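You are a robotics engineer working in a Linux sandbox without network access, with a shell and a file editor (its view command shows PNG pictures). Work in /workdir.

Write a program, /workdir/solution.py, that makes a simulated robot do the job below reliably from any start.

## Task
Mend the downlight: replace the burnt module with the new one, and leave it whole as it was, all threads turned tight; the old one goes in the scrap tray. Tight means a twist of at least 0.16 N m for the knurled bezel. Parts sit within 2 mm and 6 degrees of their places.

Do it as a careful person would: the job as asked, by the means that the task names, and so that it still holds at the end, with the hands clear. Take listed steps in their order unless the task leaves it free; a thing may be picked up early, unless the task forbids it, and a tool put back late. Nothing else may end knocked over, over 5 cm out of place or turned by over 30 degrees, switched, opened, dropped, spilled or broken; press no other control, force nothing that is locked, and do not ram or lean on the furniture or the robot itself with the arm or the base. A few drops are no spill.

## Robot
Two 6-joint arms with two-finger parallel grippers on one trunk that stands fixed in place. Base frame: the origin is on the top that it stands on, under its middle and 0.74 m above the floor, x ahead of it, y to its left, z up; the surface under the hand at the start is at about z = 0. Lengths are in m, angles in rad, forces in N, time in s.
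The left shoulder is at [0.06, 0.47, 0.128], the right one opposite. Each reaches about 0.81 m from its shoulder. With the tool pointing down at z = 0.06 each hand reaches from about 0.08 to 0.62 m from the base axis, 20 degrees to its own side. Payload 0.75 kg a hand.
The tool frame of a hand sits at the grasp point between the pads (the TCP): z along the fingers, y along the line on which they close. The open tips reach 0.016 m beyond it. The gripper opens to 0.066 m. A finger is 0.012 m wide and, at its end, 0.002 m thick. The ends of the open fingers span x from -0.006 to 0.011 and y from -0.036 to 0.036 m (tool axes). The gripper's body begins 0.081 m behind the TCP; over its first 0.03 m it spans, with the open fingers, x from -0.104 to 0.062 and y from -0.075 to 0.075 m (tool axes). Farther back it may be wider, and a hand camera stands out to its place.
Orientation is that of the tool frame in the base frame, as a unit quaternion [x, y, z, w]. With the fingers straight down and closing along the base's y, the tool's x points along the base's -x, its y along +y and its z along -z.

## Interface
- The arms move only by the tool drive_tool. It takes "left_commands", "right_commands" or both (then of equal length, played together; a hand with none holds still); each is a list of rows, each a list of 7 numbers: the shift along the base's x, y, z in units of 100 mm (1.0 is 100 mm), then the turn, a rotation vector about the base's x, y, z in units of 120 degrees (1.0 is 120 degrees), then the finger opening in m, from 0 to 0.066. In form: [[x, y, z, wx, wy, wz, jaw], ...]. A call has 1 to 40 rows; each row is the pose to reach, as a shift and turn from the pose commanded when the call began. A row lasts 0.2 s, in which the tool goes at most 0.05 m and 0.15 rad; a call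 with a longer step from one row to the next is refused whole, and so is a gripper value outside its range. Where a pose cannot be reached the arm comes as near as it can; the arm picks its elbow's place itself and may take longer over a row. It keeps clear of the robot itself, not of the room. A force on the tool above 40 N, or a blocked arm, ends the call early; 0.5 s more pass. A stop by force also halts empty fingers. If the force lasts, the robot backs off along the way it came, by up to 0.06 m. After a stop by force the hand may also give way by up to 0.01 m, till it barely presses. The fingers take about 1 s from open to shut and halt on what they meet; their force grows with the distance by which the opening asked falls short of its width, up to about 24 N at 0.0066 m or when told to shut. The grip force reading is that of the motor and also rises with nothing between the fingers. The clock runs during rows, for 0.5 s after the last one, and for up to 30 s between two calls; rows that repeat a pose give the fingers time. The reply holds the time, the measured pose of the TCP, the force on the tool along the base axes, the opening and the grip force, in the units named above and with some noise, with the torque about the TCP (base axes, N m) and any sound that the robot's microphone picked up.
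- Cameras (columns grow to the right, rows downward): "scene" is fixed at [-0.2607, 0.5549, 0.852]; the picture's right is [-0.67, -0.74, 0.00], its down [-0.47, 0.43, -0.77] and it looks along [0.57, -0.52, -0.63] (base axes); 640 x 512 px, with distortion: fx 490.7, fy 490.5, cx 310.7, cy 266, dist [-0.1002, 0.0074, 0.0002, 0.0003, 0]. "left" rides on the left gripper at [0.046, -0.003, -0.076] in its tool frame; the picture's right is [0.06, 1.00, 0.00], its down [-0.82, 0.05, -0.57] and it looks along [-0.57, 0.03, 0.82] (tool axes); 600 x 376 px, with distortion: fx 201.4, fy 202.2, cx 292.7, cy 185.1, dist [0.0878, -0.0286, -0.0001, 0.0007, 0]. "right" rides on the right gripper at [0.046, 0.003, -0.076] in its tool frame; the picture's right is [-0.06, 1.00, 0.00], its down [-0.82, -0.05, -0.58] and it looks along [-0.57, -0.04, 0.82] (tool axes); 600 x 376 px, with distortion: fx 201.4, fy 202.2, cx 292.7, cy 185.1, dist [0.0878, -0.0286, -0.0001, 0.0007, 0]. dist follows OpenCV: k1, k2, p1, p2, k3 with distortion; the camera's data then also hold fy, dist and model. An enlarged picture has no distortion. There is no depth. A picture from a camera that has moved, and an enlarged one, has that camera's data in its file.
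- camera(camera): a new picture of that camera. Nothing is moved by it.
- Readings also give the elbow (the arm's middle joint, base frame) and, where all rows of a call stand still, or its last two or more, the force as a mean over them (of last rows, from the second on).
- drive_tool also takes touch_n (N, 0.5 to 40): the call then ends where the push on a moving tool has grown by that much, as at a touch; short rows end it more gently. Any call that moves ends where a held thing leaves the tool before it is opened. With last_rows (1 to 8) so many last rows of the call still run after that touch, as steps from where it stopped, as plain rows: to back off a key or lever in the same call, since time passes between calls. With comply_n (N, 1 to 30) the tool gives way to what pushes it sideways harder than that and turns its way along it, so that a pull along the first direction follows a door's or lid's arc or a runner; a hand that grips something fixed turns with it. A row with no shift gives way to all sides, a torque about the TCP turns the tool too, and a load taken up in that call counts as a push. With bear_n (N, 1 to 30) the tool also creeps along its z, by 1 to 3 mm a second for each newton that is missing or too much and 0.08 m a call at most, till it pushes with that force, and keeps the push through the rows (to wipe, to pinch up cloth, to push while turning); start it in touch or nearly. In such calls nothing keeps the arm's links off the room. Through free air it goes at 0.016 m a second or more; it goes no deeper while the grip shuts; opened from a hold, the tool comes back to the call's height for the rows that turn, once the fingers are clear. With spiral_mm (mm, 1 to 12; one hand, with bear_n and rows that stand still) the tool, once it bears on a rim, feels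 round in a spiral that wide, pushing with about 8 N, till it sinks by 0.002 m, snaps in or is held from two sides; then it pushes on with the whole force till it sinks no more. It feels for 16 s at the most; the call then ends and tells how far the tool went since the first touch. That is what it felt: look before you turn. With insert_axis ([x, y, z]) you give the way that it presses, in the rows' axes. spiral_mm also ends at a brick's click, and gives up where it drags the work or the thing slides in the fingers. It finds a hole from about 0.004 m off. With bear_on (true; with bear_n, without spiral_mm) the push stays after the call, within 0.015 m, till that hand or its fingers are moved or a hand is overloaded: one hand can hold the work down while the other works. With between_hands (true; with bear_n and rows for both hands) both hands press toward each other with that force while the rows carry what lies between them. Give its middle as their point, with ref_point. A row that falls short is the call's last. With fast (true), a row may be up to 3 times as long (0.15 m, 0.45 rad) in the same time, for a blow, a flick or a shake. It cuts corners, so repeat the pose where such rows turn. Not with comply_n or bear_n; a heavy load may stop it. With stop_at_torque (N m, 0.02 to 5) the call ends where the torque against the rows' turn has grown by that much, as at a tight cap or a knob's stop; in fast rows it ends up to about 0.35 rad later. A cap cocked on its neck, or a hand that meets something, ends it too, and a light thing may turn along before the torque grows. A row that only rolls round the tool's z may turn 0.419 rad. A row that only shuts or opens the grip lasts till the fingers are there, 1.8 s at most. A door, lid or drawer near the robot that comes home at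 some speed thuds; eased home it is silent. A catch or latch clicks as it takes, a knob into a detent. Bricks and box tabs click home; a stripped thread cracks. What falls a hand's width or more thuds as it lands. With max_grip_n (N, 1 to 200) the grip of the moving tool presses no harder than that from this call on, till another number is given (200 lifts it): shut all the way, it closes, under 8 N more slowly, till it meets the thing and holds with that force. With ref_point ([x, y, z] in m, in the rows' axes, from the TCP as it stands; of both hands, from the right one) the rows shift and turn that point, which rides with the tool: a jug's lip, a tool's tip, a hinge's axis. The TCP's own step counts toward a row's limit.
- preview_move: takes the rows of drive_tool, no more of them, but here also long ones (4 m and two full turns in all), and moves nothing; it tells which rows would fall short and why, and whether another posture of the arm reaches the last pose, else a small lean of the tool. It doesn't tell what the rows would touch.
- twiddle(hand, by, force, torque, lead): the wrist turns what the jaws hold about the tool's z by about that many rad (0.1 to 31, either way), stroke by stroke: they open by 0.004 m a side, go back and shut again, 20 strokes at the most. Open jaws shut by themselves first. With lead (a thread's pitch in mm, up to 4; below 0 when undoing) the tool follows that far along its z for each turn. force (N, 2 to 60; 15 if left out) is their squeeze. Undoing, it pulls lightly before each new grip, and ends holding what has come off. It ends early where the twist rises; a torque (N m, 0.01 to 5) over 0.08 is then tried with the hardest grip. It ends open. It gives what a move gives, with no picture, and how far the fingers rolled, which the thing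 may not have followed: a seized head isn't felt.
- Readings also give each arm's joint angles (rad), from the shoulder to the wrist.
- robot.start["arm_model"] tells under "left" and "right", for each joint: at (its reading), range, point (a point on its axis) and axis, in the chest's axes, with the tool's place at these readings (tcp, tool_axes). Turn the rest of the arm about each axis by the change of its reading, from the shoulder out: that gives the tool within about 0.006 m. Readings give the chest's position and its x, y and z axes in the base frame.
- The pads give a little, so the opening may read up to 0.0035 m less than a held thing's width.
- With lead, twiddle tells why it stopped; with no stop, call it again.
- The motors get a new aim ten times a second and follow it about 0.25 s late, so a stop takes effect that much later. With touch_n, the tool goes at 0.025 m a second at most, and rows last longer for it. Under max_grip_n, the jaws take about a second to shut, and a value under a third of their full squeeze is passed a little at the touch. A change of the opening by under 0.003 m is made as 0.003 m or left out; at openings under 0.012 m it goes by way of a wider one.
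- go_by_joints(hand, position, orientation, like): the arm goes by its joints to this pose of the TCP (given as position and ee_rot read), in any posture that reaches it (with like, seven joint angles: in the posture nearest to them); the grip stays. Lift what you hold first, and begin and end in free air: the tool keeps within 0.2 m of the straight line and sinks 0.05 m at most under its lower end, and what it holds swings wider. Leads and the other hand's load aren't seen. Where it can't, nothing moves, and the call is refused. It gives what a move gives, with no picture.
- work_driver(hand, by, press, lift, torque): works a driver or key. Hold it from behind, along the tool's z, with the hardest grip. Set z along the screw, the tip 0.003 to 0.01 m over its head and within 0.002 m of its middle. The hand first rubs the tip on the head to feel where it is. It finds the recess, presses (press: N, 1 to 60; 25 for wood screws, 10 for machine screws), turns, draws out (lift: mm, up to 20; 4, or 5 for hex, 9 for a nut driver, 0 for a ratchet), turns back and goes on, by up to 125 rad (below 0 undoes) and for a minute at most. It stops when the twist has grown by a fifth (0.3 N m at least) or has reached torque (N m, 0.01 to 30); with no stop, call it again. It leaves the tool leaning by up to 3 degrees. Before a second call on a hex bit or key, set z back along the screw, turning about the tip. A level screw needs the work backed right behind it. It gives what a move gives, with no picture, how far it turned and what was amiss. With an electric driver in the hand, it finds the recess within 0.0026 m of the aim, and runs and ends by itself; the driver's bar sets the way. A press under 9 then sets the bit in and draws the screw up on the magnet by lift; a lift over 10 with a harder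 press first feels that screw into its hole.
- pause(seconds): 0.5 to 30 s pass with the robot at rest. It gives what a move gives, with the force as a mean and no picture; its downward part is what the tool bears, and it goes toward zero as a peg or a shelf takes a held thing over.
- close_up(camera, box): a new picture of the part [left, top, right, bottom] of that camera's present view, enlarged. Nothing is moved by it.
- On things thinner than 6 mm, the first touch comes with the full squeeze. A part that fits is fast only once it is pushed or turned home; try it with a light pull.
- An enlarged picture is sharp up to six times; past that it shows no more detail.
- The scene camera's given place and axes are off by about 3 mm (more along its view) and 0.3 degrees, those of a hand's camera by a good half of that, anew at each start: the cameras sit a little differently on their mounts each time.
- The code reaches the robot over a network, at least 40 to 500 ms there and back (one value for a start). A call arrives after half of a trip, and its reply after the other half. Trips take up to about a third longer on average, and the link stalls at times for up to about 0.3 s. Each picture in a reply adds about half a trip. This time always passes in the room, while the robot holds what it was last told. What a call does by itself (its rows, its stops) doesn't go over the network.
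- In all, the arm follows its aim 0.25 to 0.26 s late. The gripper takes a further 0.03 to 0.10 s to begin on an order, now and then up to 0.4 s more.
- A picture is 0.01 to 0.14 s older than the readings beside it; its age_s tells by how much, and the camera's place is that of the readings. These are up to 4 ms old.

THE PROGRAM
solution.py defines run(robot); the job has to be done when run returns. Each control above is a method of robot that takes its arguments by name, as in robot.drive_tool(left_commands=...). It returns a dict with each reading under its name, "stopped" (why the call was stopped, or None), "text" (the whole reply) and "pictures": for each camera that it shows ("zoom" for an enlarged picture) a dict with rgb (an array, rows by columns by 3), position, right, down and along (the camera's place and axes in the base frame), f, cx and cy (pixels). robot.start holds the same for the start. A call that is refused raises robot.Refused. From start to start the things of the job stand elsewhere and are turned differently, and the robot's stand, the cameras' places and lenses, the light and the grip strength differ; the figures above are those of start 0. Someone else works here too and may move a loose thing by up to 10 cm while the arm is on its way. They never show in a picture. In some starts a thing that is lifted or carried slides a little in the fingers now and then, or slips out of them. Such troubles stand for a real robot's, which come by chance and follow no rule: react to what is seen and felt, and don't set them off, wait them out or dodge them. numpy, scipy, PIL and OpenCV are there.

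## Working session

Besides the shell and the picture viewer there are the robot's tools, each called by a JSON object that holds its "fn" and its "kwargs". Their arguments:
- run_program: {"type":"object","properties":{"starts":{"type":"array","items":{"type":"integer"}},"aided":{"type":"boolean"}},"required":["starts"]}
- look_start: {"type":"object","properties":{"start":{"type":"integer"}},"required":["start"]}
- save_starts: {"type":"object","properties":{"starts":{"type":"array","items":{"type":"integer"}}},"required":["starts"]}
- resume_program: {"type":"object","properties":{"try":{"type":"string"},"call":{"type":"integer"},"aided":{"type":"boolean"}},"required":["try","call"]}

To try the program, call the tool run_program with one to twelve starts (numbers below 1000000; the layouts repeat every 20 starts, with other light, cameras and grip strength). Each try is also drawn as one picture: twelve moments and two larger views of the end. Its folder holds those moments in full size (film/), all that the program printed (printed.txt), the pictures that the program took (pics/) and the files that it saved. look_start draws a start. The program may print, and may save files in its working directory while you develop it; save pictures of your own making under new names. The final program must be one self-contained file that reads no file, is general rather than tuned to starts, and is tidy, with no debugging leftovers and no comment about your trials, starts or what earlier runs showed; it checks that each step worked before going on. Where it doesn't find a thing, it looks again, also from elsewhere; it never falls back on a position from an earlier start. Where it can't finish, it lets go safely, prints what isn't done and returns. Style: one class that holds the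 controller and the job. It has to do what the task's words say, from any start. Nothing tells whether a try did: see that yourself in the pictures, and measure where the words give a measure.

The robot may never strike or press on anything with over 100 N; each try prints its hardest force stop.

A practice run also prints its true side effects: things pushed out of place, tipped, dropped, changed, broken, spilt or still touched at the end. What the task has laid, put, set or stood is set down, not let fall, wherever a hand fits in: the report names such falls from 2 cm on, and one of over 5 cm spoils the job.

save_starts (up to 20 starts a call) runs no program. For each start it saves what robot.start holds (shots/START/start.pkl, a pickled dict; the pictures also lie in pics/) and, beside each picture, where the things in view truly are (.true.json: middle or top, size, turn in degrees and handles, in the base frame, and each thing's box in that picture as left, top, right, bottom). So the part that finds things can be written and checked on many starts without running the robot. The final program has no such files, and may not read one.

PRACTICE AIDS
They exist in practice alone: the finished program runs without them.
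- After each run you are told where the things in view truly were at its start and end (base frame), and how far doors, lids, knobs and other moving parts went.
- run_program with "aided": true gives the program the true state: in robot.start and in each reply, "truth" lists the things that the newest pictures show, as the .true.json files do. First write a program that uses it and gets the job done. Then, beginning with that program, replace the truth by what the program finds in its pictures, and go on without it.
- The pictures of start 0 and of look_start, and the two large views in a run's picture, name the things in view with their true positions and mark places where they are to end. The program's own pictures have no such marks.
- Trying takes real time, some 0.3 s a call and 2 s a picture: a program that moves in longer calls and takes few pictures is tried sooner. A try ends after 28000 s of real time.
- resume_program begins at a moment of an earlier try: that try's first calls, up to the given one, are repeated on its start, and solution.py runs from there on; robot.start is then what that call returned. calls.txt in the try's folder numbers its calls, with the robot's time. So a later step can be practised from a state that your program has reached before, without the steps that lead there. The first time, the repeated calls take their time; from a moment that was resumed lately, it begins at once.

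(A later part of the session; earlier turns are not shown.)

```bash
cd /workdir; cat src/c_ctl.py
```

```text
class Mender:
    """Drives both arms and does the job. A step that goes wrong raises RuntimeError."""

    def __init__(self, robot):
        self.robot = robot
        self.state = dict(robot.start)
        self.lenses = dict(robot.start["pictures"])
        self.arms = {side: self.make_arm(side) for side in ("left", "right")}
        self.worker = None  # the arm that works at the lamp
        self.jig = None
        self.stack = [BURNT, LENS, BEZEL]  # what sits on the lamp, from the bottom up
        self.loose = {}  # by name: each thing on the bench, and its pose

    # ------------------------------------------------------------ readings

    def make_arm(self, side):
        model = self.state["arm_model"][side]
        chest = pose_of(self.state["chest position"], self.state["chest axes"])
        arm = SimpleNamespace(
            side=side, zero=np.array(model["at"])[JOINTS], limits=np.array(model["range"])[JOINTS],
            points=place(chest, np.array(model["point"])[JOINTS]),
            axes=unit(np.array(model["axis"])[JOINTS] @ chest[:3, :3].T),
            tool=chest @ pose_of(model["tcp"], model["tool_axes"]),
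            errors=np.zeros(len(ARM_ERRORS)), doubt=np.diag(ARM_ERRORS ** 2), slack=np.zeros(6),
            jaw=OPEN, part=None, held=None)
        arm.shoulder, arm.q = arm.points[1], arm.zero.copy()
        arm.mount = inv(arm.tool) @ camera_pose(self.lenses[side])
        arm.aim = inverse(arm, tool_pose(place(arm.tool, PADS) + 0.008 * UP, heading_of(arm.tool)), arm.q)
        return arm

    def ask(self, control, **arguments):
        try:
            reply = getattr(self.robot, control)(**arguments)
        except self.robot.Refused as refusal:
            raise RuntimeError(f"the robot refused: {refusal}") from refusal
        self.state.update(reply)
        for side, arm in self.arms.items():
            if side + "_position" in reply:
                pose = frame(reply[side + "_position"], Rotation.from_quat(reply[side + "_ee_rot"]).as_rotvec())
                arm.q = inverse(arm, pose, np.array(reply[side + "_joint angles"])[JOINTS])
        return reply

    def hand(self, arm):
        return true_tool(arm, arm.q, arm.errors)

    def tip(self, arm):
        """The point of the tool that is steered: the held part's foot, or else the pads."""
        return arm.held[:3, 3] if arm.part else PADS

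    def other(self, arm):
        return self.arms["left" if arm.side == "right" else "right"]

    def push(self, arm):
        """The upward force on a hand."""
        return self.state[arm.side + "_contact_force"][2]

    def twist(self, arm):
        """The torque with which a hand screws in."""
        return self.state[arm.side + "_ft_torque"][2]

    def holds(self, arm, part):
        return arm.jaw == 0 and abs(self.state[arm.side + "_grip_width"] - 2 * part.radius + 0.0015) < 0.004

    def bearing(self, arm, point):
        return np.arctan2(point[1] - arm.shoulder[1], point[0] - arm.shoulder[0])

    def joints_for(self, arm, pose, near=None):
        """The joint readings at which the tool truly has this pose."""
        q = near
        if near is None:
            bearing = self.bearing(arm, pose[:3, 3])
            q = np.array([bearing, 0.1, 1.7, 0, 1.3, wrap(bearing - heading_of(pose))])
        q = inverse(arm, shifted(pose, -arm.errors[18:]), q)
        return q - arm.errors[:6] - arm.errors[6:12] * forward(arm, q)[1][2]

    # ------------------------------------------------------------ moving

    def drive(self, arm, aims, **options):
        """Play joint aims as rows, keeping track of the aim and of each joint's slack; tells if a stop ended it."""
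        aims = [aim for a, b in zip([arm.aim, *aims], aims) for aim in short_steps(arm, a, b)]
        for first in range(0, len(aims), 40):
            path, before = np.array([arm.aim, *aims[first:first + 40]]), arm.q
            start, *poses = (forward(arm, aim)[0] for aim in path)
            rows = [[*(pose - start)[:3, 3] * 10, *turn_of(pose @ inv(start)) / np.radians(120), arm.jaw]
                    for pose in poses]
            reply = self.ask("drive_tool", **{arm.side + "_commands": np.array(rows).tolist()}, **options)
            moved = arm.q - before
            if reply["stopped"]:
                path = np.concatenate([np.linspace(a, b, 20) for a, b in zip(path, path[1:])])
                path = path[:norm(path - (arm.aim + moved), axis=1).argmin() + 1]
            if len(rows) == 1:
                slack = np.clip(arm.slack + path[-1] - arm.aim - moved, -PLAY, PLAY)
                arm.slack = np.where(np.abs(moved) > 0.003, np.sign(moved) * PLAY, slack)
            else:
                for step in np.diff(path, axis=0):
                    arm.slack = np.clip(arm.slack + step, -PLAY, PLAY)
            arm.aim = path[-1]
            if reply["stopped"]:
                if not options:
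                    raise RuntimeError(reply["stopped"])
                return True
        return False

    def follow(self, arm, path):
        """Lead the joints along a path, with each aim ahead of its joint by the joint's play."""
        aims, slack, last = [], arm.slack, arm.q
        for q in path:
            slack, last = np.clip(slack + 4 * (q - last), -PLAY, PLAY), q
            aims.append(arm.aim + q - arm.q + slack - arm.slack)
        self.drive(arm, aims)

    def travel(self, arm, goal, height=None):
        """Go straight to a tool pose; height, if given, tells how high to be at each point of the way."""
        start, end = self.hand(arm), self.joints_for(arm, goal)
        shift, tilt = (goal - start)[:3, 3], swing(start[:3, 2], goal[:3, 2])
        swept = max(norm(tilt), abs(end[0] - arm.q[0])) + abs(end[5] - arm.q[5])
        count = int(max(norm(shift) / (0.02 if arm.part else 0.03), swept / 0.11)) + 1
        path, q = [], arm.q
        for share in np.arange(1, count + 1) / count:
            pose = frame(turn=tilt * share) @ start
            pose[:3, 3] = start[:3, 3] + shift * share
            if height:
                pose[2, 3] = height(pose[:3, 3])
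            q = self.joints_for(arm, pose, q)
            path.append(np.r_[q[:5], arm.q[5] + (end[5] - arm.q[5]) * share])
        self.follow(arm, path)

    def obstacles(self):
        """Middle, radius and height of each thing that is known to stand on the bench."""
        things = [(pose[:3, 3], thing.radius, thing.height) for thing, pose in self.loose.values()]
        if self.jig is not None:
            top = self.stack[-1].seat + self.stack[-1].height if self.stack else NEW.entry
            things += [(self.jig[:3, 3], 0.03, top), (self.jig[:3, 3], 0.055, 0.035)]
        return things

    def hop(self, arm, goal):
        """Go to a tool pose, rising over whatever stands in the way."""
        ends = self.hand(arm)[:3, 3], goal[:3, 3]
        below, least = (norm(arm.held[:3, 3]), 0.02) if arm.part else (0.018, 0.065)

        def height(point):
            over = [top + 0.015 - max(0, apart(point, middle) - radius - 0.045)
                    for middle, radius, top in self.obstacles()]
            return max(below + max(least, *over), *(end[2] - apart(point, end) for end in ends))

        if apart(*ends) > 0.015:
            if height(ends[0]) > ends[0][2] + 0.003:
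                self.rise(arm, height(ends[0]) - ends[0][2])
            self.travel(arm, goal, height)
            if height(ends[1]) < ends[1][2] + 0.003:
                return
        self.travel(arm, goal)

    def rise(self, arm, by):
        self.travel(arm, shifted(self.hand(arm), UP * by))

    def rest(self, arm):
        """Take a hand out of the way, to its own side."""
        goal = tool_pose((0.27, arm.shoulder[1], 0.26), 0)
        if apart(self.hand(arm)[:3, 3], goal[:3, 3]) > 0.05:
            if self.hand(arm)[2, 3] < 0.14:
                self.rise(arm, 0.15 - self.hand(arm)[2, 3])
            self.travel(arm, goal)

    def nudge(self, arm, shift, turn):
        """Shift the tip by a little while turning the tool, allowing for the play in the joints."""
        pose, jac = forward(arm, arm.q)
        effect = jac[:3] - np.cross(pose[:3, :3] @ self.tip(arm), jac[3:].T).T
        aim, aim_jac = forward(arm, arm.aim)
        free = -0.8 * (PLAY + arm.slack), 0.8 * (PLAY - arm.slack)
        order = np.r_[0, 0, 0, turn]
        for gain in [1] + [0.8] * 7:
            turns = np.linalg.solve(aim_jac, order)
            order[:3] += gain * (shift - effect @ (turns - np.clip(turns, *free)))
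        order[:3] *= min(1, 0.04 / (norm(order[:3]) + 1e-9))
        self.drive(arm, [inverse(arm, frame(aim[:3, 3] + order[:3], turn) @ frame(turn=turn_of(aim)), arm.aim)])

    def miss(self, arm, goal):
        """The shift of the tip, and the turn if it is worth making, that take the tool to a pose."""
        hand = self.hand(arm)
        turn = turn_of(goal @ inv(hand))
        return place(goal, self.tip(arm)) - place(hand, self.tip(arm)), turn * (norm(turn) > 0.01)

    def settle(self, arm, goal, within):
        """Nudge the tool until its tip is where it would be at a pose."""
        for _ in range(12):
            shift, turn = self.miss(arm, goal)
            level = abs(shift[2]) < 0.0015
            if level and norm(shift[:2]) < within and norm(turn) < 0.02:
                return
            self.nudge(arm, shift * (0.8, 0.8, 0 if level else 0.6), 0.5 * turn)
        if norm(self.miss(arm, goal)[0]) > 0.004:
            raise RuntimeError("the hand does not get to its place")

    def creep(self, arm, goal, pace=0.004):
        """Go up or down to a tool pose until there or until something is met; tells how far short it is."""
        shift, turn = self.miss(arm, goal)
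        way, free, stalls = np.sign(shift[2]), None, 0
        for _ in range(40):
            left = way * shift[2]
            if left < 0.001 or stalls > 3:
                break
            step, steer = min(pace, left), stalls < 2
            self.nudge(arm, np.r_[shift[:2] * steer, way * step], 0.6 * turn * steer)
            shift, turn = self.miss(arm, goal)
            stalls = stalls + 1 if left - way * shift[2] < 0.6 * step else 0
            against = -way * self.push(arm)
            if free is not None and against - free > (4 if stalls else 10):
                break
            if free is None or not stalls:
                free = against
        return way * shift[2]

    def roll(self, arm, angle, pace=0.4, **options):
        """Turn the last joint alone; a positive angle screws a thread in."""
        count = int(abs(angle) / pace) + 1
        return self.drive(arm, [arm.aim + np.eye(6)[5] * angle * k / count for k in range(1, count + 1)], **options)

    def grip(self, arm, opening):
        arm.jaw = opening
        self.drive(arm, [arm.aim])

    # ------------------------------------------------------------ looking

    def look(self, camera, centre=None, radius=0.0):
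        """A view from a camera: the whole picture, or enlarged round a ball."""
        lens, arm = self.lenses[camera], self.arms.get(camera)
        if centre is None:
            picture = self.ask("camera", camera=camera)["pictures"][camera]
        else:
            pose = true_camera(arm, arm.q, arm.errors) if arm else camera_pose(lens)
            corners = place(inv(pose), centre) + radius * np.vstack([np.eye(3), -np.eye(3)])
            pixels, size = project(lens, corners), np.array(np.shape(lens["rgb"])[1::-1])
            half = size * np.clip((np.ptp(pixels, axis=0) / size).max(), 1 / 6, 1) / 2
            middle = np.clip((pixels.min(0) + pixels.max(0)) / 2, half, size - half)
            box = np.r_[middle - half, middle + half].round().astype(int).tolist()
            picture = self.ask("close_up", camera=camera, box=box)["pictures"]["zoom"]
        pose = camera_pose(picture)
        if arm:
            arm.q = inverse(arm, pose @ inv(arm.mount), arm.q)
            pose = true_camera(arm, arm.q, arm.errors)
        return make_view(picture, pose)

    def correct(self, arm, view, found, known, leeway):
        """Correct an arm's model by a thing that it sees, whose pose is known within some leeway.

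        Gives the thing's pose as the corrected arm sees it, or None if the two don't agree."""
        seen = inv(view.pose) @ found.pose

        def misfit(errors):
            return twist_of(inv(true_camera(arm, arm.q, errors) @ seen) @ known)

        errors, noise = arm.errors, 2 * found.spread + np.diag(np.square(leeway))
        for _ in range(3):
            miss = misfit(errors)
            jac = np.stack([(misfit(errors + 1e-5 * e) - miss) / 1e-5 for e in np.eye(len(errors))], 1)
            weight, miss = inv(jac @ arm.doubt @ jac.T + noise), miss + jac @ (arm.errors - errors)
            gain = arm.doubt @ jac.T @ weight
            errors = arm.errors - gain @ miss
        if miss @ weight @ miss > 80:
            return None
        arm.errors, arm.doubt = errors, arm.doubt - gain @ jac @ arm.doubt
        return true_camera(arm, arm.q, errors) @ seen

    def spy(self, thing, cameras):
        """A thing's rough pose from the first of some cameras that shows it plainly."""
        for camera in cameras:
            score, pose = search(self.look(camera), thing)
            if score > thing.sure:
                return pose
        return None

    def find(self, thing, cameras=("scene", "left", "right")):
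        """Look for a thing on the bench, and go on looking from other places if it doesn't show."""
        pose = self.spy(thing, cameras)
        for x, y in ((0.27, 0.3), (0.27, 0.12), (0.2, 0.45)):
            for arm in self.arms.values():
                if pose is None and not arm.part and not self.other(arm).part:
                    self.rest(self.other(arm))
                    self.rest(arm)
                    pose = self.spy(thing, ["scene"])
                    if pose is None:
                        self.travel(arm, tool_pose((x, y * np.sign(arm.shoulder[1]), 0.24), 0, -0.2))
                        pose = self.spy(thing, [arm.side])
        if pose is None:
            raise RuntimeError(f"the {thing.name} is nowhere to be seen")
        if thing is not LAMP:
            self.loose[thing.name] = thing, pose
        return pose

    def inspect(self, arm, part, guess, margin=0.014):
        """A close look at a part that should be near a pose."""
        middle = place(guess, UP * part.height / 2)
        view = self.look(arm.side, middle, np.hypot(part.radius, part.height / 2) + margin)
        pitches = (frame(middle, self.hand(arm)[:3, 1] * pitch) @ frame(-middle) for pitch in (0, 0.15, -0.15))
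        return view, measure(view, [pitch @ guess for pitch in pitches], part, 70)

    def check_hold(self, arm):
        """Measure how the part lies in the hand."""
        for _ in range(2):
            if not self.holds(arm, arm.part):
                break
            _, found = self.inspect(arm, arm.part, self.hand(arm) @ arm.held, 0.007)
            if found:
                arm.held = inv(self.hand(arm)) @ found.pose
                return
        raise RuntimeError(f"the {arm.part.name} is not in the hand as it should be")

    def on_lamp(self, arm, part, height=None):
        """A part's pose in the jig's frame, if it is seen there."""
        guess = self.jig @ frame(UP * (height or part.seat), UP * np.pi / 2)
        _, found = self.inspect(arm, part, guess, 0.007)
        return inv(self.jig) @ found.pose if found else None
```

```bash
cd /workdir; cat src/d_job.py; cat src/dev.py; cat src/x7.py; cat lg.sh; cat show.py
```

```text
    # ------------------------------------------------------------ getting ready

    def survey(self):
        """Find the things, and choose the arm that works at the lamp."""
        rough = self.find(LAMP)
        view = self.look("scene", rough[:3, 3] + 0.04 * UP, 0.1)
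        found = fit(view, slide(view, rough, lamp_outline, 60), lamp_outline, (0.02, 0.02, 0.02, 1e-4, 1e-4, 0.15),
                    (20, 12, 6, 3))
        self.jig = frame(rough[:3, 3], UP * yaw_of(found.pose if found.share > 0.4 else rough))
        self.worker = self.arms["left" if rough[1, 3] > -0.025 else "right"]
        self.rest(self.other(self.worker))
        self.find(TRAY)
        self.find(NEW)

    def sight_jig(self, arm, rough):
        """Correct an arm's model by a look at the jig."""
        view = self.look(arm.side, self.jig[:3, 3] + 0.04 * UP, 0.09 if rough else 0.065)
        pose = slide(view, self.jig, lamp_outline, 70) if rough else self.jig
        found = fit(view, pose, lamp_outline, reaches=(20, 12, 6, 3, 3) if rough else (8, 4, 3))
        if found.share < 0.5 or found.count < 100:
            return False
        return self.correct(arm, view, found, self.jig, [1e-4] * 3 + [1e-3] * 3) is not None

    def calibrate(self):
        """Learn the working arm's errors by looking at the jig from several sides."""
        arm, middle = self.worker, self.jig[:3, 3]
        bearing, sightings = self.bearing(arm, middle), 0
        for heading, lean, offset in 2 * [
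                (0, 0.2, (-0.02, 0, 0.16)), (0, 0.3, (0, 0, 0.125)), (0.8, 0.4, (-0.05, -0.05, 0.14)),
                (-0.8, 0.4, (-0.05, 0.05, 0.14)), (-2, 0, (0, 0, 0.125)), (2, 0, (0, 0, 0.125)), (0, 0, (0, 0, 0.125))]:
            margin = 0 if sightings else 0.01
            self.travel(arm, tool_pose(place(frame(middle + margin * UP, UP * bearing), offset), bearing + heading, lean))
            if (sightings and self.sight_jig(arm, rough=False)) or self.sight_jig(arm, rough=True):
                sightings += 1
            if sightings >= 6 and heading == lean == 0:
                return
        raise RuntimeError("the hand's camera does not make out the jig")

    # ------------------------------------------------------------ taking and setting down

    def free_spot(self, arm, relay):
        """A bare place on the bench near the lamp; for a relay, one that both arms reach."""
        spots, middle = grid((0.13, 0.4), (-0.35, 0.35), 0.01), self.jig[:3, 3]
        cluttered = coverage(self.look("scene"), spots, "not green", np.vstack([ring(0.02, 0), ring(0.05, 0)]))
        cost = apart(spots, middle) + 0.3 * cluttered
        limits = [apart(spots, middle) - 0.13, middle[0] - 0.02 - spots[:, 0], apart(spots, np.zeros(3)) - 0.17]
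        limits += [apart(spots, pose[:3, 3]) - thing.radius - 0.07 for thing, pose in self.loose.values()]
        for user in self.arms.values() if relay else [arm]:
            limits += [REACH - 0.02 - apart(spots, user.shoulder), apart(spots, user.shoulder) - 0.24]
        if not relay:
            cost += 0.5 * np.maximum(0, REACH - apart(spots, self.other(arm).shoulder))
        return spots[(cost - 30 * np.minimum(0, limits).sum(0)).argmin()]

    def pin_turn(self, pose):
        """The least turn that brings a module's holes in line with the pins."""
        return wrap(yaw_of(self.jig) + np.pi / 2 - yaw_of(pose), np.pi)

    def best_heading(self, arm, part, view, pose):
        """The way to face when taking a part: with room for the fingers, and easy to seat from."""
        point, bearing = pose[:3, 3], self.bearing(arm, pose[:3, 3])
        headings = bearing + np.linspace(-1.9, 1.9, 39)
        cost = 0.1 * (headings - bearing) ** 2
        cost += 30 * np.maximum(0, apart(point, arm.shoulder) - REACH + 0.02 - 0.06 * np.cos(headings - bearing))
        if part is NEW and arm is self.worker:
            cost += 0.5 * wrap(headings + self.pin_turn(pose) - self.bearing(arm, self.jig[:3, 3]), np.pi) ** 2
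        fingers = patch([0.005, 0.012], part.radius + np.array([0.009, 0.014, 0.019]), 0.005)
        for k, heading in enumerate(headings):
            room = place(frame(turn=UP * heading), fingers)
            cost[k] += 4 * max(0, coverage(view, point[None], "pale blue red", room)[0] - 0.05)
        return headings[cost.argmin()]

    def approach(self, arm, part):
        """Hover over a part on the bench, following it if it has been moved; gives its pose and the way to face."""
        pose = self.loose[part.name][1]
        heading = self.bearing(arm, pose[:3, 3])
        for attempt in range(6):
            point = pose[:3, 3] * (1, 1, 0)
            if apart(point, arm.shoulder) > REACH + 0.04:
                raise RuntimeError(f"the {part.name} is out of reach")
            self.hop(arm, tool_pose(point + UP * max(0.072, part.height + 0.022), heading, LEAN))
            view, found = self.inspect(arm, part, pose, 0.022)
            pose = found and self.correct(arm, view, found, on_bench(found.pose), (1, 1, 4e-4, 4e-3, 4e-3, 1))
            if pose is None:
                del self.loose[part.name]
                pose = self.find(part, (arm.side, "scene"))
                continue
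            self.loose[part.name] = part, pose
            better = self.best_heading(arm, part, view, found.pose) if attempt < 3 else heading
            if apart(pose[:3, 3], point) < 0.012 and abs(better - heading) < 0.35:
                return on_bench(pose), better
            heading = better
        raise RuntimeError(f"the {part.name} cannot be made out from close by")

    def grasp(self, arm, part, pose, heading):
        """Come down round a part and shut the fingers on it."""
        goal = tool_pose(place(pose, UP * part.hold), heading, LEAN)
        self.travel(arm, shifted(goal, UP * (part.height - part.hold + 0.012)))
        if self.creep(arm, goal, 0.007) > 0.003:
            raise RuntimeError(f"the fingers meet something on their way to the {part.name}")
        self.settle(arm, goal, 0.001)
        self.grip(arm, 0)
        if not self.holds(arm, part):
            raise RuntimeError(f"the fingers missed the {part.name}")
        arm.part, arm.held = part, inv(self.hand(arm)) @ pose

    def take_from_bench(self, arm, part):
        arm.jaw = min(OPEN, 2 * part.radius + 0.017)
        self.grasp(arm, part, *self.approach(arm, part))
        del self.loose[part.name]
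        self.check_hold(arm)
        self.rise(arm, 0.02)

    def take_from_lamp(self, arm, part):
        middle = self.jig[:3, 3]
        arm.jaw, bearing = OPEN, self.bearing(arm, middle)
        self.hop(arm, tool_pose(middle + UP * (part.seat + part.height + 0.022), bearing, LEAN))
        seen = self.on_lamp(arm, part)
        if seen is None:
            raise RuntimeError(f"the {part.name} is not seen on the lamp")
        self.grasp(arm, part, self.jig @ seen, bearing)
        start = self.hand(arm)
        if self.creep(arm, shifted(start, UP * (part.entry + 0.006 - seen[2, 3]))) > 0.004:
            self.creep(arm, start)
            self.let_go(arm)
            raise RuntimeError(f"the {part.name} does not come off the lamp")
        self.stack.remove(part)

    def carrying(self, arm, point, turn=0.0):
        """The tool pose that has the held part upright with its foot at a point, turned by an angle."""
        yaw = yaw_of(self.hand(arm) @ arm.held) + turn
        return frame(point, UP * yaw) @ inv(arm.held)

    def carry_to(self, arm, point, heading=None):
        """Carry the held part to a point, facing the given way or away from the shoulder."""
        heading = self.bearing(arm, point) if heading is None else heading
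        self.hop(arm, self.carrying(arm, point, heading - heading_of(self.carrying(arm, point))))
        self.check_hold(arm)

    def let_go(self, arm):
        """Open the fingers and rise clear of what they held."""
        part, arm.part = arm.part, None
        if arm.jaw == 0:
            self.grip(arm, min(OPEN, 2 * part.radius + 0.014) if part else OPEN)
        part = part or BEZEL
        self.creep(arm, shifted(self.hand(arm), UP * (part.height - part.hold + 0.008)), 0.008)
        self.rise(arm, 0.016)

    def set_down(self, arm, point):
        """Lower the held part on to a level surface and let it go."""
        self.carry_to(arm, point + 0.014 * UP)
        if self.creep(arm, self.carrying(arm, point - UP * (0 if arm is self.worker else 0.003))) > 0.012:
            raise RuntimeError(f"something is in the way of the {arm.part.name}")
        self.loose[arm.part.name] = arm.part, on_bench(self.hand(arm) @ arm.held)
        self.let_go(arm)

    def scrap(self, arm):
        """Lay the held module in the tray."""
        for _ in range(4):
            tray = self.loose[TRAY.name][1]
            self.carry_to(arm, tray[:3, 3] + 0.06 * UP)
            if apart(self.find(TRAY, (arm.side, "scene"))[:3, 3], tray[:3, 3]) < 0.015:
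                self.set_down(arm, self.loose[TRAY.name][1][:3, 3] + 0.004 * UP)
                if not self.inspect(arm, BURNT, self.loose[BURNT.name][1])[1]:
                    raise RuntimeError("the burnt module is not seen in the tray")
                return
        raise RuntimeError("the scrap tray is not found under the hand")

    def in_line(self, arm, point):
        """The tool pose that has the held part at a point over the lamp, a module with its holes over the pins."""
        return self.carrying(arm, point, self.pin_turn(self.hand(arm) @ arm.held) if arm.part is NEW else 0)

    def seat(self, arm):
        """Put the held part in its place on the lamp."""
        part, middle = arm.part, self.jig[:3, 3]
        for offset in (0, 0, 0), (0, 0, 0), *ring(0.001, 0, 4):
            for _ in range(3):
                heading = self.bearing(arm, middle)
                if part is NEW:
                    heading += wrap(heading_of(self.in_line(arm, middle)) - heading, np.pi)
                self.carry_to(arm, middle + UP * (part.entry + 0.018), heading)
                if norm(self.miss(arm, self.in_line(arm, middle))[1]) < 0.04:
                    break
                self.rise(arm, 0.008)
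            entry = self.in_line(arm, middle + offset + UP * (part.entry + 0.003))
            self.creep(arm, entry)
            self.settle(arm, entry, 0.0006)
            if self.creep(arm, shifted(entry, UP * (part.seat - part.entry - 0.003)), 0.003) < 0.0022:
                break
            self.creep(arm, shifted(entry, UP * 0.005))
            self.rise(arm, 0.015)
            self.check_hold(arm)
        else:
            raise RuntimeError(f"the {part.name} does not go home")
        self.stack.append(part)
        self.let_go(arm)
        seen = self.on_lamp(arm, part)
        if (seen is None or norm(seen[:2, 3]) > 0.0016 or abs(seen[2, 3] - part.seat) > 0.0013 or tilt_of(seen) > 0.05
                or (part is NEW and abs(self.pin_turn(self.jig @ seen)) > 0.08)):
            raise RuntimeError(f"the {part.name} does not sit right")

    def bring(self, part, goal):
        """Take a part to the bench, the tray or the lamp, by way of the other arm if need be."""
        for _ in range(4):
            arm = taker = self.worker
            if goal == "tray":
                tray = self.loose[TRAY.name][1][:3, 3]
                taker = min(self.arms.values(), key=lambda arm: apart(tray, arm.shoulder))
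            holder = next((arm for arm in self.arms.values() if arm.part), None)
            if holder:
                arm = holder
            elif part in self.stack:
                self.rest(self.other(arm))
                self.take_from_lamp(arm, part)
            else:
                pose = self.loose[part.name][1] if part.name in self.loose else self.find(part)
                if goal == "bench":
                    return
                arm = taker if apart(pose[:3, 3], taker.shoulder) < REACH else self.other(taker)
                self.rest(self.other(arm))
                self.take_from_bench(arm, part)
            if goal != "bench" and arm is taker:
                return self.seat(arm) if goal == "lamp" else self.scrap(arm)
            self.set_down(arm, self.free_spot(arm, relay=goal != "bench"))
        raise RuntimeError(f"the {part.name} does not get to the {goal}")

    # ------------------------------------------------------------ the thread

    def clasp(self, arm, height, roll):
        """Take the bezel on the lamp with the hand upright and its last joint at an angle."""
        point = self.jig[:3, 3] + UP * (height + BEZEL.hold)
        bearing, arm.jaw = self.bearing(arm, point), OPEN
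        goal = tool_pose(point, bearing - roll)
        if norm(self.miss(arm, goal)[0]) > 0.008:
            self.hop(arm, tool_pose(point + 0.04 * UP, bearing))
            self.roll(arm, roll - arm.q[5])
            self.travel(arm, shifted(goal, 0.03 * UP))
            self.creep(arm, goal, 0.007)
        else:
            self.roll(arm, roll - arm.q[5])
        self.settle(arm, goal, 0.001)
        self.grip(arm, 0)
        if not self.holds(arm, BEZEL):
            raise RuntimeError("the fingers missed the bezel")

    def unclasp(self, arm, guess):
        """Open the hand, turn it to the front and measure the height of the bezel."""
        self.grip(arm, OPEN)
        for roll in 0, 0.8, -0.8:
            self.roll(arm, roll - arm.q[5])
            seen = self.on_lamp(arm, BEZEL, guess)
            if seen is not None:
                return seen[2, 3]
        raise RuntimeError("the bezel is not seen on the lamp")

    def unscrew(self):
        """Turn the bezel out until it stops rising."""
        arm, height = self.worker, TIGHT_HEIGHT
        for _ in range(8):
            self.clasp(arm, height, ROLL_LIMIT)
            self.roll(arm, -2 * ROLL_LIMIT, 0.2)
            before, height = height, self.unclasp(arm, height + 0.001)
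            if height > BEZEL.seat - 0.001 and height - before < 0.0009:
                self.let_go(arm)
                return
        raise RuntimeError("the bezel does not come loose")

    def snug(self, arm, wanted):
        """Turn on in small steps until the twist is as wanted or the fingers slip; gives the twist reached."""
        start, twists = self.hand(arm), [0, 0]
        while len(twists) < 16 and np.mean(twists[-2:]) < wanted and arm.q[5] < ROLL_LIMIT + 0.1:
            self.roll(arm, 0.05)
            if norm(self.miss(arm, start)[0][:2]) > 0.002:
                break
            twists.append(self.twist(arm))
        return np.convolve(twists, [0.5, 0.5]).max()

    def tighten(self):
        """Turn the bezel in until it is down and the twist has grown well beyond that of the running thread."""
        arm, height, running, wanted = self.worker, BEZEL.seat, [], 1.5 * TIGHT_TWIST
        for _ in range(9):
            self.clasp(arm, height, -ROLL_LIMIT)
            growth = 0
            if self.roll(arm, 2 * ROLL_LIMIT, 0.2, stop_at_torque=0.1):
                idle = np.median(running or [0.1])
                growth = self.snug(arm, idle + wanted) - idle
            else:
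                running.append(self.twist(arm))
            height = self.unclasp(arm, max(TIGHT_HEIGHT, height - 0.001))
            if growth >= wanted:
                self.let_go(arm)
                if height > TIGHT_HEIGHT + 0.001:
                    raise RuntimeError("the bezel jams before it is down")
                print(f"The bezel is down and holds a twist of over {growth:.2f} N m.")
                return
            if growth > TIGHT_TWIST / 2:
                wanted = max(TIGHT_TWIST, wanted - 0.03)
        raise RuntimeError("the bezel does not get tight")

    # ------------------------------------------------------------ the job

    def recover(self):
        """Get the hands back into free air after a mishap."""
        self.ask("pause", seconds=1)
        for arm in self.arms.values():
            if arm.part and self.holds(arm, arm.part):
                self.rise(arm, 0.015)
            elif arm.jaw == 0 or self.hand(arm)[2, 3] < 0.11:
                arm.part = None
                self.let_go(arm)

    def attempt(self, name, step, tries=6):
        for k in range(tries):
            try:
                if k:
                    self.recover()
                step()
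                return True
            except RuntimeError as trouble:
                print(f"Trying to {name}: {trouble}.")
        return False

    def withdraw(self):
        """Put down whatever is still held, and take the hands away."""
        for arm in self.arms.values():
            if arm.part:
                self.set_down(arm, self.free_spot(arm, relay=False))
            elif arm.jaw == 0:
                self.let_go(arm)
            self.rest(arm)

    def mend(self):
        steps = [("find the things", self.survey),
                 ("calibrate the arm", self.calibrate),
                 ("unscrew the bezel", self.unscrew),
                 ("take off the bezel", partial(self.bring, BEZEL, "bench")),
                 ("take off the lens and the reflector", partial(self.bring, LENS, "bench")),
                 ("scrap the burnt module", partial(self.bring, BURNT, "tray")),
                 ("fit the new module", partial(self.bring, NEW, "lamp")),
                 ("put back the reflector and the lens", partial(self.bring, LENS, "lamp")),
                 ("put back the bezel", partial(self.bring, BEZEL, "lamp")),
                 ("tighten the bezel", self.tighten)]
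        while steps and self.attempt(*steps[0]):
            steps.pop(0)
        self.attempt("take the hands away", self.withdraw)
        print("Not done: " + "; ".join(name for name, _ in steps) + "." if steps else "The downlight is mended.")

import pickle
from PIL import Image
np.set_printoptions(precision=2, suppress=True, linewidth=170)
PARTS={p.name:p for p in (LAMP,TRAY,BEZEL,LENS,BURNT,NEW)}
class Dev(Mender):
    def __init__(s, robot, load=None):
        s.log=[]; s.views=[]; s.n=0; s.depth=0
        if load:
            d=pickle.loads(__import__('base64').b64decode(load)); s.__dict__.update(d); s.robot=robot; s.state=dict(robot.start); s.depth=0
            s.stack=[PARTS[n] for n in s.stack]; s.loose={n:(PARTS[n],p) for n,p in s.loose.items()}
            for a in s.arms.values(): a.part=a.part and PARTS[a.part]
            for k,l in s.lenses.items(): l['rgb']=np.zeros(l['rgb'],np.uint8)
            s.ask('pause',seconds=.5)
        else: super().__init__(robot)
    def p(s,*a): print(f'{s.n:3d} {s.state.get("clock",0):5.0f}'+'  '*s.depth,*a)
    def ask(s, control, **a):
        r=super().ask(control, **a); s.n+=1
        s.log.append((control,a,{k:v for k,v in r.items() if k not in('pictures','text')}))
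        x=[l for l in r['text'].split('\n') if l and not l.startswith(('left','right','chest','clock')) and control in('drive_tool','pause')]
        if x: s.p('>>',x)
        return r
    def mark(s,name):
        import copy
        d={k:v for k,v in s.__dict__.items() if k not in('robot','state','log','views','stack','loose','arms','worker')}
        d['arms']={k:SimpleNamespace(**{**vars(a),'part':a.part and a.part.name}) for k,a in s.arms.items()}; d['worker']=s.worker and d['arms'][s.worker.side]
        d['stack']=[p.name for p in s.stack]; d['loose']={n:p for n,(_,p) in s.loose.items()}
        d['lenses']={k:{**l,'rgb':np.shape(l['rgb'])} for k,l in s.lenses.items()}
        open(f'mark_{name}.txt','w').write(__import__('base64').b64encode(pickle.dumps(d)).decode()); s.p('MARK',name,'call',s.n)
    def look(s,camera,centre=None,radius=0.):
        v=super().look(camera,centre,radius); s.views.append(dict(n=s.n,tag=camera,pic={k:x for k,x in v.lens.items() if k!='rgb'},pose=v.pose,jig=s.jig)); return v
    def inspect(s,arm,part,guess,margin=.014):
        v,f=super().inspect(arm,part,guess,margin); s.views[-1].update(part=part.name,guess=guess,found=f and f.pose)
        s.p('inspect',part.name,None if not f else f'share {f.share:.2f} n {f.count} at {(f.pose[:3,3]-s.jig[:3,3])*1e3} tilt {np.degrees(f.pose[:2,2])} yaw {np.degrees(yaw_of(f.pose)):.1f} d {(f.pose-guess)[:3,3]*1e3}'); return v,f
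    def correct(s,arm,view,found,known,leeway):
        h=s.hand(arm); r=super().correct(arm,view,found,known,leeway); s.p('correct',r is not None,f'share {found.share:.2f} n {found.count}',twist_of(inv(h)@s.hand(arm))*1e3); return r
    def spy(s,thing,cameras):
        r=super().spy(thing,cameras); s.p('spy',thing.name,cameras,None if r is None else (r[:2,3]*1e3,round(np.degrees(yaw_of(r))))); return r
    def nudge(s,arm,shift,turn):
        super().nudge(arm,shift,turn); s.say(arm,'. %5.1f'%(shift[2]*1e3),s.tip(arm))
    def attempt(s,name,step,tries=6):
        r=super().attempt(name,step,tries); s.k=getattr(s,'k',0)+1; s.mark(f's{s.k}'); return r
    def grip(s,arm,o): super().grip(arm,o); s.say(arm,'grip')
    def roll(s,arm,angle,pace=.4,**o): r=super().roll(arm,angle,pace,**o); s.say(arm,'roll %.2f'%angle); return r
    def travel(s,arm,goal,height=None): super().travel(arm,goal,height); s.say(arm,'travel err %s'%((s.hand(arm)-goal)[:3,3]*1e3).round(1))
    def say(s,arm,t='',point=PADS):
        T=s.hand(arm); h=arm.side; P=T@arm.held if arm.part else T
        s.p(t,h[0],((place(T,point)-(0 if s.jig is None else s.jig[:3,3]))*1e3).round(1),'tilt',np.degrees(P[:2,2]).round(1),'q6 %.2f'%arm.q[5],'F',s.state[h+'_contact_force'],'M',s.state[h+'_ft_torque'],'w',s.state[h+'_grip_width'])
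    def save(s): pickle.dump(s.log,open('log.pkl','wb')); pickle.dump(s.views,open('views.pkl','wb'))
def traced(name):
    def f(s,*a,**k):
        s.p(name.upper(),*[getattr(x,'name',None) or getattr(x,'side',None) or (x if isinstance(x,(str,float)) else x*1e3 if np.shape(x)==(3,) else '') for x in a]); s.depth+=1
        try: return getattr(Mender,name)(s,*a,**k)
        finally: s.depth-=1
    setattr(Dev,name,f)
for n_ in 'survey calibrate approach grasp take_from_bench take_from_lamp let_go set_down scrap seat bring recover clasp unscrew tighten snug withdraw find rest settle creep'.split(): traced(n_)
def run(robot):
    s=Dev(robot)
    try: s.mend()
    finally: s.save()
#!/bin/bash
# lg.sh run from to
awk -v a=$2 -v b=$3 '{n=$1+0; if($1 ~ /^[0-9]+$/) cur=n; if(cur>=a && cur<=b) print}' /workdir/runs/$1*/printed.txt | sed 's/  */ /g; s/\[ /[/g; s/array//g' | cut -c1-${4:-150}
from lib import *
run=sys.argv[1]; ns=[int(x) for x in sys.argv[4:]]
V=[v for v in load(run) if v['n'] in ns]; ims=[]
for v in V:
    im=Image.open(v['file']).convert('RGB'); ImageDraw.Draw(im).text((3,3),f"{v['n']} {v['tag']}",fill=(255,0,255)); ims.append(im)
montage(ims,'mine/show.png',int(sys.argv[2]),float(sys.argv[3]))
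```

```bash
cd /workdir; ls runs | tail -5; ./lg.sh 025_start21 100 260 140 | grep -v ' \. ' | head -230
```

```text
022_start0
023_start0
024_start0
025_start20
025_start21
100 144 grip r [-124.4 41.4 25.3] tilt [7. 12.8] q6 -0.03 F [0.7, 0.3, 0.8] M [-0.02, -0.04, -0.09] w 0.066
100 144 CREEP right 0.008
106 149 travel err [-1. 0.7 0.1] r [-124.8 41.2 74. ] tilt [7.1 13. ] q6 -0.04 F [-0.2, -0.8, -1.2] M [-0.01, -0.04, 0.02] w 0.066
106 149 MARK s4 call 106
106 149 BRING lens with its reflector bench
106 149 REST left
106 149 TAKE_FROM_LAMP right lens with its reflector
107 151 travel err [1.6 -2.6 -1. ] r [1.6 -2.7 118. ] tilt [9.9 9.5] q6 -0.03 F [-2.4, -2.5, -1.4] M [0.02, -0.01, 0.0] w 0.066
108 151 inspect lens with its reflector share 0.96 n 308 at [0.33 -0.27 70.96] tilt [0.24 0.2 ] yaw 90.5 d [0.33 -0.27 -0.04]
108 151 GRASP right lens with its reflector 0.7914391551067281
109 152 travel err [-1.3 1.1 0.4] r [-0.9 0.9 109.4] tilt [10. 10.] q6 -0.04 F [0.6, 0.7, 1.0] M [-0.08, 0.04, -0.02] w 0.066
109 152 CREEP right 0.007
113 155 SETTLE right 0.001
115 157 grip r [-1.1 -2.1 80.8] tilt [9.6 9.6] q6 -0.03 F [0.3, -1.6, 0.2] M [0.06, -0.02, 0.05] w 0.0428
115 157 CREEP right 
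118 159 SET_DOWN right [340. -280. 0.]
119 160 travel err [-0.2 -0. -2.4] r [-0.8 -1.4 98. ] tilt [1.1 1.1] q6 -0.03 F [0.3, -0.2, -3.1] M [0.03, -0.01, -0.03] w 0.0428
120 162 travel err [2.2 0.9 17.5] r [-33.5 -128.6 41.4] tilt [-0.3 -0.4] q6 -0.03 F [2.0, 2.0, -1.7] M [-0.05, 0.02, -0.02] w 0.0428
121 163 travel err [-0.8 0.6 -1.1] r [-36.6 -128.9 22.8] tilt [0. -0.1] q6 -0.03 F [0.5, 0.3, 1.6] M [-0.04, 0.02, 0.02] w 0.0428
122 163 inspect lens with its reflector share 0.53 n 168 at [-36.16 -127.53 13.47] tilt [0.79 -0.18] yaw 80.1 d [-1.35 -0.17 0.53]
122 163 CREEP right 
126 167 LET_GO right
127 168 grip r [-35.9 -129.3 8.4] tilt [12.1 7.4] q6 0.00 F [-1.7, -0.9, 1.0] M [0.0, -0.06, -0.01] w 0.0588
127 168 CREEP right 0.008
131 171 travel err [0.2 -0.9 -0.2] r [-36. -131. 47.] tilt [11.6 6.9] q6 -0.02 F [-0.9, 0.3, -1.3] M [0.02, -0.05, -0.04] w 0.0588
131 171 MARK s5 call 131
131 171 BRING burnt module tray
131 171 REST left
131 171 TAKE_FROM_LAMP right burnt module
132 172 travel err [-0.8 0.1 0.7] r [-36.8 -130.8 72.1] tilt [11.3 7.2] q6 -0.03 F [-0.8, 0.0, -1.8] M [0.03, -0.05, -0.06] w 0.0658
133 174 travel err [-1. -1. -4.3] r [-1. -1. 92.7] tilt [9.8 10. ] q6 -0.04 F [-1.8, -1.8, -0.8] M [-0.02, -0.01, -0.05] w 0.0658
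134 174 inspect burnt module share 0.95 n 211 at [0.04 -0.26 59.97] tilt [0.14 0.13] yaw 90.1 d [0.04 -0.26 -0.03]
134 174 GRASP right burnt module 0.7914391551067281
135 175 travel err [0.5 -0.7 0.1] r [0.6 -1. 87.1] tilt [10.2 9.8] q6 -0.03 F [-0.5, 0.7, 0.6] M [-0.01, 0.01, 0.0] w 0.0658
135 175 CREEP right 0.007
138 177 SETTLE right 0.001
139 179 grip r [0.7 -1.1 67. ] tilt [10.1 9.5] q6 -0.03 F [0.9, -0.1, 2.4] M [0.02, -0.07, 0.03] w 0.0399
139 179 CREEP right 
144 182 SET_DOWN right [270. -10. 0.]
145 183 travel err [0.2 -0.4 0.8] r [-0.1 -1.5 91.1] tilt [0.1 0.1] q6 -0.03 F [-0.1, 1.1, -2.6] M [0.0, -0.04, -0.02] w 0.0399
146 186 travel err [-3. 1.3 28.6] r [-106.2 142.8 49.6] tilt [0.2 -0.1] q6 -0.04 F [-0.9, -4.3, -0.6] M [-0.04, 0.0, 0.02] w 0.0399
147 187 travel err [2.5 -1.1 0.6] r [-100.6 140.4 21.6] tilt [0. -0.3] q6 -0.02 F [0.6, 0.4, 1.3] M [-0.07, 0.02, 0.02] w 0.0399
148 187 inspect burnt module share 0.90 n 199 at [-101.44 140.71 14.46] tilt [0.08 -0.27] yaw 109.6 d [0.04 -0.29 -0.13]
148 187 CREEP right 
152 190 LET_GO right
153 191 grip r [-104.9 142.6 5.4] tilt [6.2 12.6] q6 -0.00 F [-1.0, -0.9, 0.7] M [0.06, -0.03, -0.03] w 0.0549
153 191 CREEP right 0.008
157 194 travel err [0.7 0.2 0.9] r [-103.8 142.3 36.2] tilt [6.5 12.5] q6 -0.00 F [0.8, 0.7, -1.6] M [0.01, -0.03, 0.04] w 0.0549
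157 194 REST right
158 196 travel err [-0.3 -1.4 -0.4] r [-104.1 140.9 138. ] tilt [6.6 12.5] q6 -0.01 F [-0.8, 0.6, -1.1] M [0.02, -0.01, 0.0] w 0.0549
159 200 travel err [-2.8 -0.6 5.8] r [-106.7 -318.6 265.8] tilt [0.9 -0. ] q6 -0.04 F [-2.0, 0.2, -2.9] M [0.03, -0.03, -0.04] w 0.0549
159 200 TAKE_FROM_BENCH left burnt module
159 200 APPROACH left burnt module
160 204 travel err [-6. 0.5 -8.7] l [-110.3 142.4 63.2] tilt [5.2 -12.5] q6 0.02 F [-1.3, 4.3, -0.3] M [0.01, 0.01, 0.01] w 0.058
161 204 inspect burnt module share 0.80 n 177 at [-116.06 142.57 3.89] tilt [1.36 0.99] yaw 109.3 d [-11.83 0.74 3.89]
161 204 correct True share 0.80 n 177 [1.46 4.55 3.48 -22.59 6.07 21.13]
161 204 GRASP left burnt module -1.1794753729745537
162 205 travel err [1.7 0.2 2. ] l [-108.8 146.4 29. ] tilt [5.9 -13.1] q6 -0.02 F [-0.3, -1.0, 0.3] M [0.05, 0.04, 0.01] w 0.058
162 205 CREEP left 0.007
165 208 SETTLE left 0.001
166 210 grip l [-110. 146.1 7.5] tilt [5.3 -13.2] q6 -0.02 F [-0.3, -0.7, 4.4] M [-0.03, 0.06, -0.02] w 0.0398
167 210 inspect burnt module share 0.83 n 184 at [-112.29 146.3 0.12] tilt [0.19 -0. ] yaw 108.4 d [-1.7 0.1 0.12]
168 211 travel err [0.1 1.9 -3.2] l [-110.1 147. 24.5] tilt [0.5 -0.8] q6 -0.02 F [0.2, 0.4, -1.8] M [0.0, -0.02, -0.01] w 0.0398
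168 211 SCRAP left
169 212 travel err [-0.2 0.6 0.1] l [-110.3 147.7 39.6] tilt [0.5 -0.8] q6 -0.02 F [-0.8, -0.7, -1.8] M [-0.01, -0.05, -0.01] w 0.0398
170 214 travel err [2.4 1.3 2.1] l [53.6 186. 69.8] tilt [-0.4 0.3] q6 0.01 F [-3.1, 4.7, 0.0] M [0.0, -0.03, -0.02] w 0.0398
171 214 inspect burnt module share 0.80 n 178 at [51.32 185.66 62.34] tilt [-0.43 0.52] yaw 126.5 d [0.16 -0.96 0.2 ]
171 214 FIND scrap tray 
173 214 spy scrap tray ('left', 'scene') (([362., 138.]), 0)
174 221 travel err [-1.3 -1.1 1.7] l [-10.8 288.4 69.4] tilt [-0.1 0.1] q6 -0.00 F [1.9, -2.7, 0.2] M [-0.02, -0.03, 0.06] w 0.0398
175 221 inspect burnt module share 0.81 n 180 at [-13.71 288.41 61.63] tilt [0.08 0.33] yaw 128.1 d [-0.44 -0.46 -0.04]
175 221 FIND scrap tray 
176 221 spy scrap tray ('left', 'scene') (([354. , 144.67]), 7)
176 221 SET_DOWN left [354. 144.67 4. ]
177 225 travel err [1.7 0.7 1.8] l [-15.6 296.9 27.6] tilt [-0.5 0.2] q6 0.02 F [0.5, 1.0, 0.4] M [0.03, 0.06, -0.03] w 0.0398
178 225 inspect burnt module share 0.91 n 202 at [-17.98 296.22 19.76] tilt [-0.6 0.28] yaw 128.9 d [0.18 -1.14 -0.08]
178 225 CREEP left 
184 230 LET_GO left
185 231 grip l [-14.4 298.7 8.5] tilt [10. -10.4] q6 0.02 F [0.5, -0.4, 5.2] M [0.01, 0.11, 0.02] w 0.0547
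185 231 CREEP left 0.008
189 234 travel err [-0.2 1.2 -1.4] l [-15.5 299. 37.1] tilt [9.5 -10.3] q6 -0.00 F [-0.4, 0.3, -1.9] M [-0.03, 0.01, 0.03] w 0.0548
190 234 inspect burnt module share 0.72 n 160 at [-19.45 294.42 3.57] tilt [0.27 -0.02] yaw 128.6 d [0.16 -0.36 3.57]
190 234 MARK s6 call 190
190 234 BRING new module lamp
190 234 REST left
191 236 travel err [1.3 1.2 -0.1] l [-14.3 299.6 138.3] tilt [9.7 -10.2] q6 0.00 F [-0.3, 0.1, -1.8] M [-0.01, -0.02, 0.02] w 0.0548
192 239 travel err [-1.1 0.7 5.6] l [-104.9 622.8 265.6] tilt [1. 0.] q6 0.01 F [0.0, -0.8, -1.5] M [-0.05, -0.01, 0.07] w 0.0548
192 239 TAKE_FROM_BENCH right new module
192 239 APPROACH right new module
193 242 travel err [-3.7 0.7 -4.7] r [-101.4 -45.4 67.3] tilt [8.5 10.9] q6 -0.01 F [-0.7, -2.2, -0.4] M [-0.04, 0.02, 0.03] w 0.0579
194 242 inspect new module share 0.99 n 197 at [-98.2 -77.49 0.23] tilt [0.06 0.11] yaw -8.3 d [-0.53 -31.37 0.23]
194 242 correct True share 0.99 n 197 [-0.01 0. 0.05 -0. 0.07 -0.01]
195 243 travel err [-0.2 -0.7 1.3] r [-101.6 -44.9 72.6] tilt [8.4 11. ] q6 -0.01 F [0.2, 0.5, -1.6] M [0.0, -0.05, 0.02] w 0.0579
196 247 travel err [1.5 -0.4 -0.5] r [-96.7 -77.9 71.5] tilt [-5.3 13.1] q6 -1.44 F [-2.2, -0.5, 0.6] M [0.0, -0.04, -0.05] w 0.0579
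197 247 inspect new module None
197 247 FIND new module 
198 247 spy new module ('right', 'scene') (([278.03, -264.31]), 0)
199 249 travel err [0.9 -0.3 1.6] r [-95. -112.6 73.6] tilt [-5.1 13.3] q6 -1.55 F [2.3, 1.9, -0.2] M [0.0, -0.05, -0.04] w 0.0579
200 249 inspect new module share 0.99 n 251 at [-95.43 -115.27 0.27] tilt [0.12 0.03] yaw -0.1 d [0.54 -2.96 0.27]
200 249 correct True share 0.99 n 251 [0.01 0. 0.07 -0.12 0.01 -0.04]
201 256 travel err [1. 0.8 -0.7] r [-94.3 -114.4 71.3] tilt [12.5 -7.2] q6 1.60 F [-1.4, -1.2, -0.6] M [-0.03, 0.03, 0.0] w 0.0579
202 256 inspect new module share 0.99 n 251 at [-96.4 -114.16 0.12] tilt [0.1 -0.03] yaw -0.2 d [-0.97 1.11 -0.08]
202 256 correct True share 0.99 n 251 [0. 0.01 0.03 0.06 -0.02 0.01]
202 256 GRASP right new module -0.5526226780949001
203 258 travel err [-0.1 -0. -0.2] r [-96.5 -114.2 26.8] tilt [12. -7.4] q6 1.66 F [0.7, 0.7, 1.7] M [-0.03, 0.05, 0.05] w 0.0579
203 258 CREEP right 0.007
206 260 SETTLE right 0.001
208 263 grip r [-96.4 -113.8 8.1] tilt [11.8 -7.9] q6 1.69 F [-0.5, -1.2, 0.1] M [0.02, 0.04, 0.04] w 0.0394
209 263 inspect new module share 0.94 n 239 at [-96.65 -114.29 -0.21] tilt [0.13 -0.02] yaw 0.1 d [-0.25 -0.13 -0.21]
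210 264 travel err [-1.5 -1.1 -0.7] r [-98.3 -115.4 27.9] tilt [0.4 0.1] q6 1.65 F [-0.6, -0.4, -1.4] M [0.02, -0.03, 0.03] w 0.0394
210 264 SEAT right
211 265 travel err [-0.1 0.4 -0.5] r [-98.4 -115. 49.5] tilt [0.5 0. ] q6 1.62 F [0.5, 0.0, -1.3] M [0.02, -0.05, -0.01] w 0.0394
212 270 travel err [-1.3 -1.9 -2.5] r [-1.4 -2.1 92.2] tilt [0.3 0.8] q6 -0.31 F [-2.6, -2.3, -0.4] M [-0.04, -0.05, -0.03] w 0.0394
213 270 inspect new module share 0.89 n 226 at [-1.58 -1.34 83.41] tilt [0.32 0.69] yaw 90.3 d [-0.15 0.81 -0.03]
213 270 CREEP right 
216 272 SETTLE right 0.0006
218 274 CREEP right 0.003
221 276 CREEP right 
227 281 travel err [-0.8 -0.6 0.2] r [-1.7 0.7 99.9] tilt [-0.2 0.3] q6 -0.30 F [-0.2, 0.3, -1.6] M [0.04, -0.07, 0.01] w 0.0394
228 281 inspect new module share 0.85 n 217 at [-2.06 1.36 91.29] tilt [0.38 1.05] yaw 89.8 d [-0.38 0.72 0.21]
229 282 travel err [1.7 -1.3 0.1] r [1.7 -1.3 94.9] tilt [0. 0.1] q6 -0.34 F [1.9, 3.8, -1.2] M [-0.03, 0.05, -0.01] w 0.0394
230 282 inspect new module share 0.83 n 210 at [1.12 -0.35 86.36] tilt [0.05 -0.07] yaw 90.2 d [-0.6 0.93 0.28]
230 282 CREEP right 
235 287 SETTLE right 0.0006
238 289 CREEP right 0.003
242 292 LET_GO right
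243 293 grip r [-1.8 1.5 68.4] tilt [8.6 13.2] q6 -0.33 F [-0.1, -0.4, 0.2] M [0.02, 0.04, -0.01] w 0.0554
243 293 CREEP right 0.008
246 296 travel err [0.8 -0.2 0.5] r [-0.1 1.4 98. ] tilt [8.6 12.8] q6 -0.32 F [0.4, -0.5, -1.8] M [0.05, 0.02, 0.03] w 0.0554
247 296 inspect new module share 0.87 n 223 at [0.11 -0.38 60.77] tilt [0.2 0.22] yaw 89.9 d [0.11 -0.38 0.77]
247 296 MARK s7 call 247
247 296 BRING lens with its reflector lamp
247 296 REST left
247 296 TAKE_FROM_BENCH right lens with its reflector
247 296 APPROACH right lens with its reflector
248 298 travel err [-0.1 0.5 2.4] r [-34.9 -127.7 74.4] tilt [12. 8.7] q6 -0.04 F [2.2, 1.1, -0.3] M [-0.01, 0.05, 0.02] w 0.0624
249 298 inspect lens with its reflector share 0.98 n 314 at [-35.16 -128.43 -0.08] tilt [-0.39 0.33] yaw 79.9 d [-0.29 -0.09 -0.08]
249 298 correct True share 0.98 n 314 [-0.01 -0.01 -0.02 -0.03 0.06 0.03]
249 298 GRASP right lens with its reflector 0.596709914437116
250 299 travel err [-0.9 -0.8 -0.6] r [-36.1 -129.3 37.4] tilt [11.4 7.9] q6 -0.03 F [1.3, 0.5, 0.5] M [0.03, 0.07, -0.03] w 0.0624
250 299 CREEP right 0.007
254 302 SETTLE right 0.001
255 304 grip r [-37. -128.3 9. ] tilt [11.3 7.5] q6 -0.02 F [-0.4, -0.1, 2.4] M [0.05, -0.03, 0.01] w 0.0428
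256 304 inspect lens with its reflector share 0.91 n 286 at [-35.67 -126.68 -0.46] tilt [0.38 0.13] yaw 79.8 d [-0.53 1.75 -0.46]
257 305 travel err [1.3 0.3 2.6] r [-35.7 -127.4 31.6] tilt [-0. 0.] q6 -0.02 F [0.5, -0.4, -2.6] M [0.02, -0.06, -0.04] w 0.0428
257 305 SEAT right
258 306 travel err [-0.2 -0.3 -0.4] r [-35.9 -127.7 40.1] tilt [-0. 0.] q6 -0.02 F [-0.4, 0.2, -2.4] M [0.03, 0.01, 0.0] w 0.0428
259 308 travel err [0.6 -2.2 -2.1] r [-0.7 -3.5 100.8] tilt [0.3 0.5] q6 -0.05 F [-2.1, -2.3, -1.4] M [0.02, -0.01, -0.03] w 0.0428
260 308 inspect lens with its reflector share 0.78 n 248 at [0.47 -1.39 91.25] tilt [0.19 0.42] yaw 92.7 d [-0. 0.92 -0.07]
260 308 CREEP right 
```

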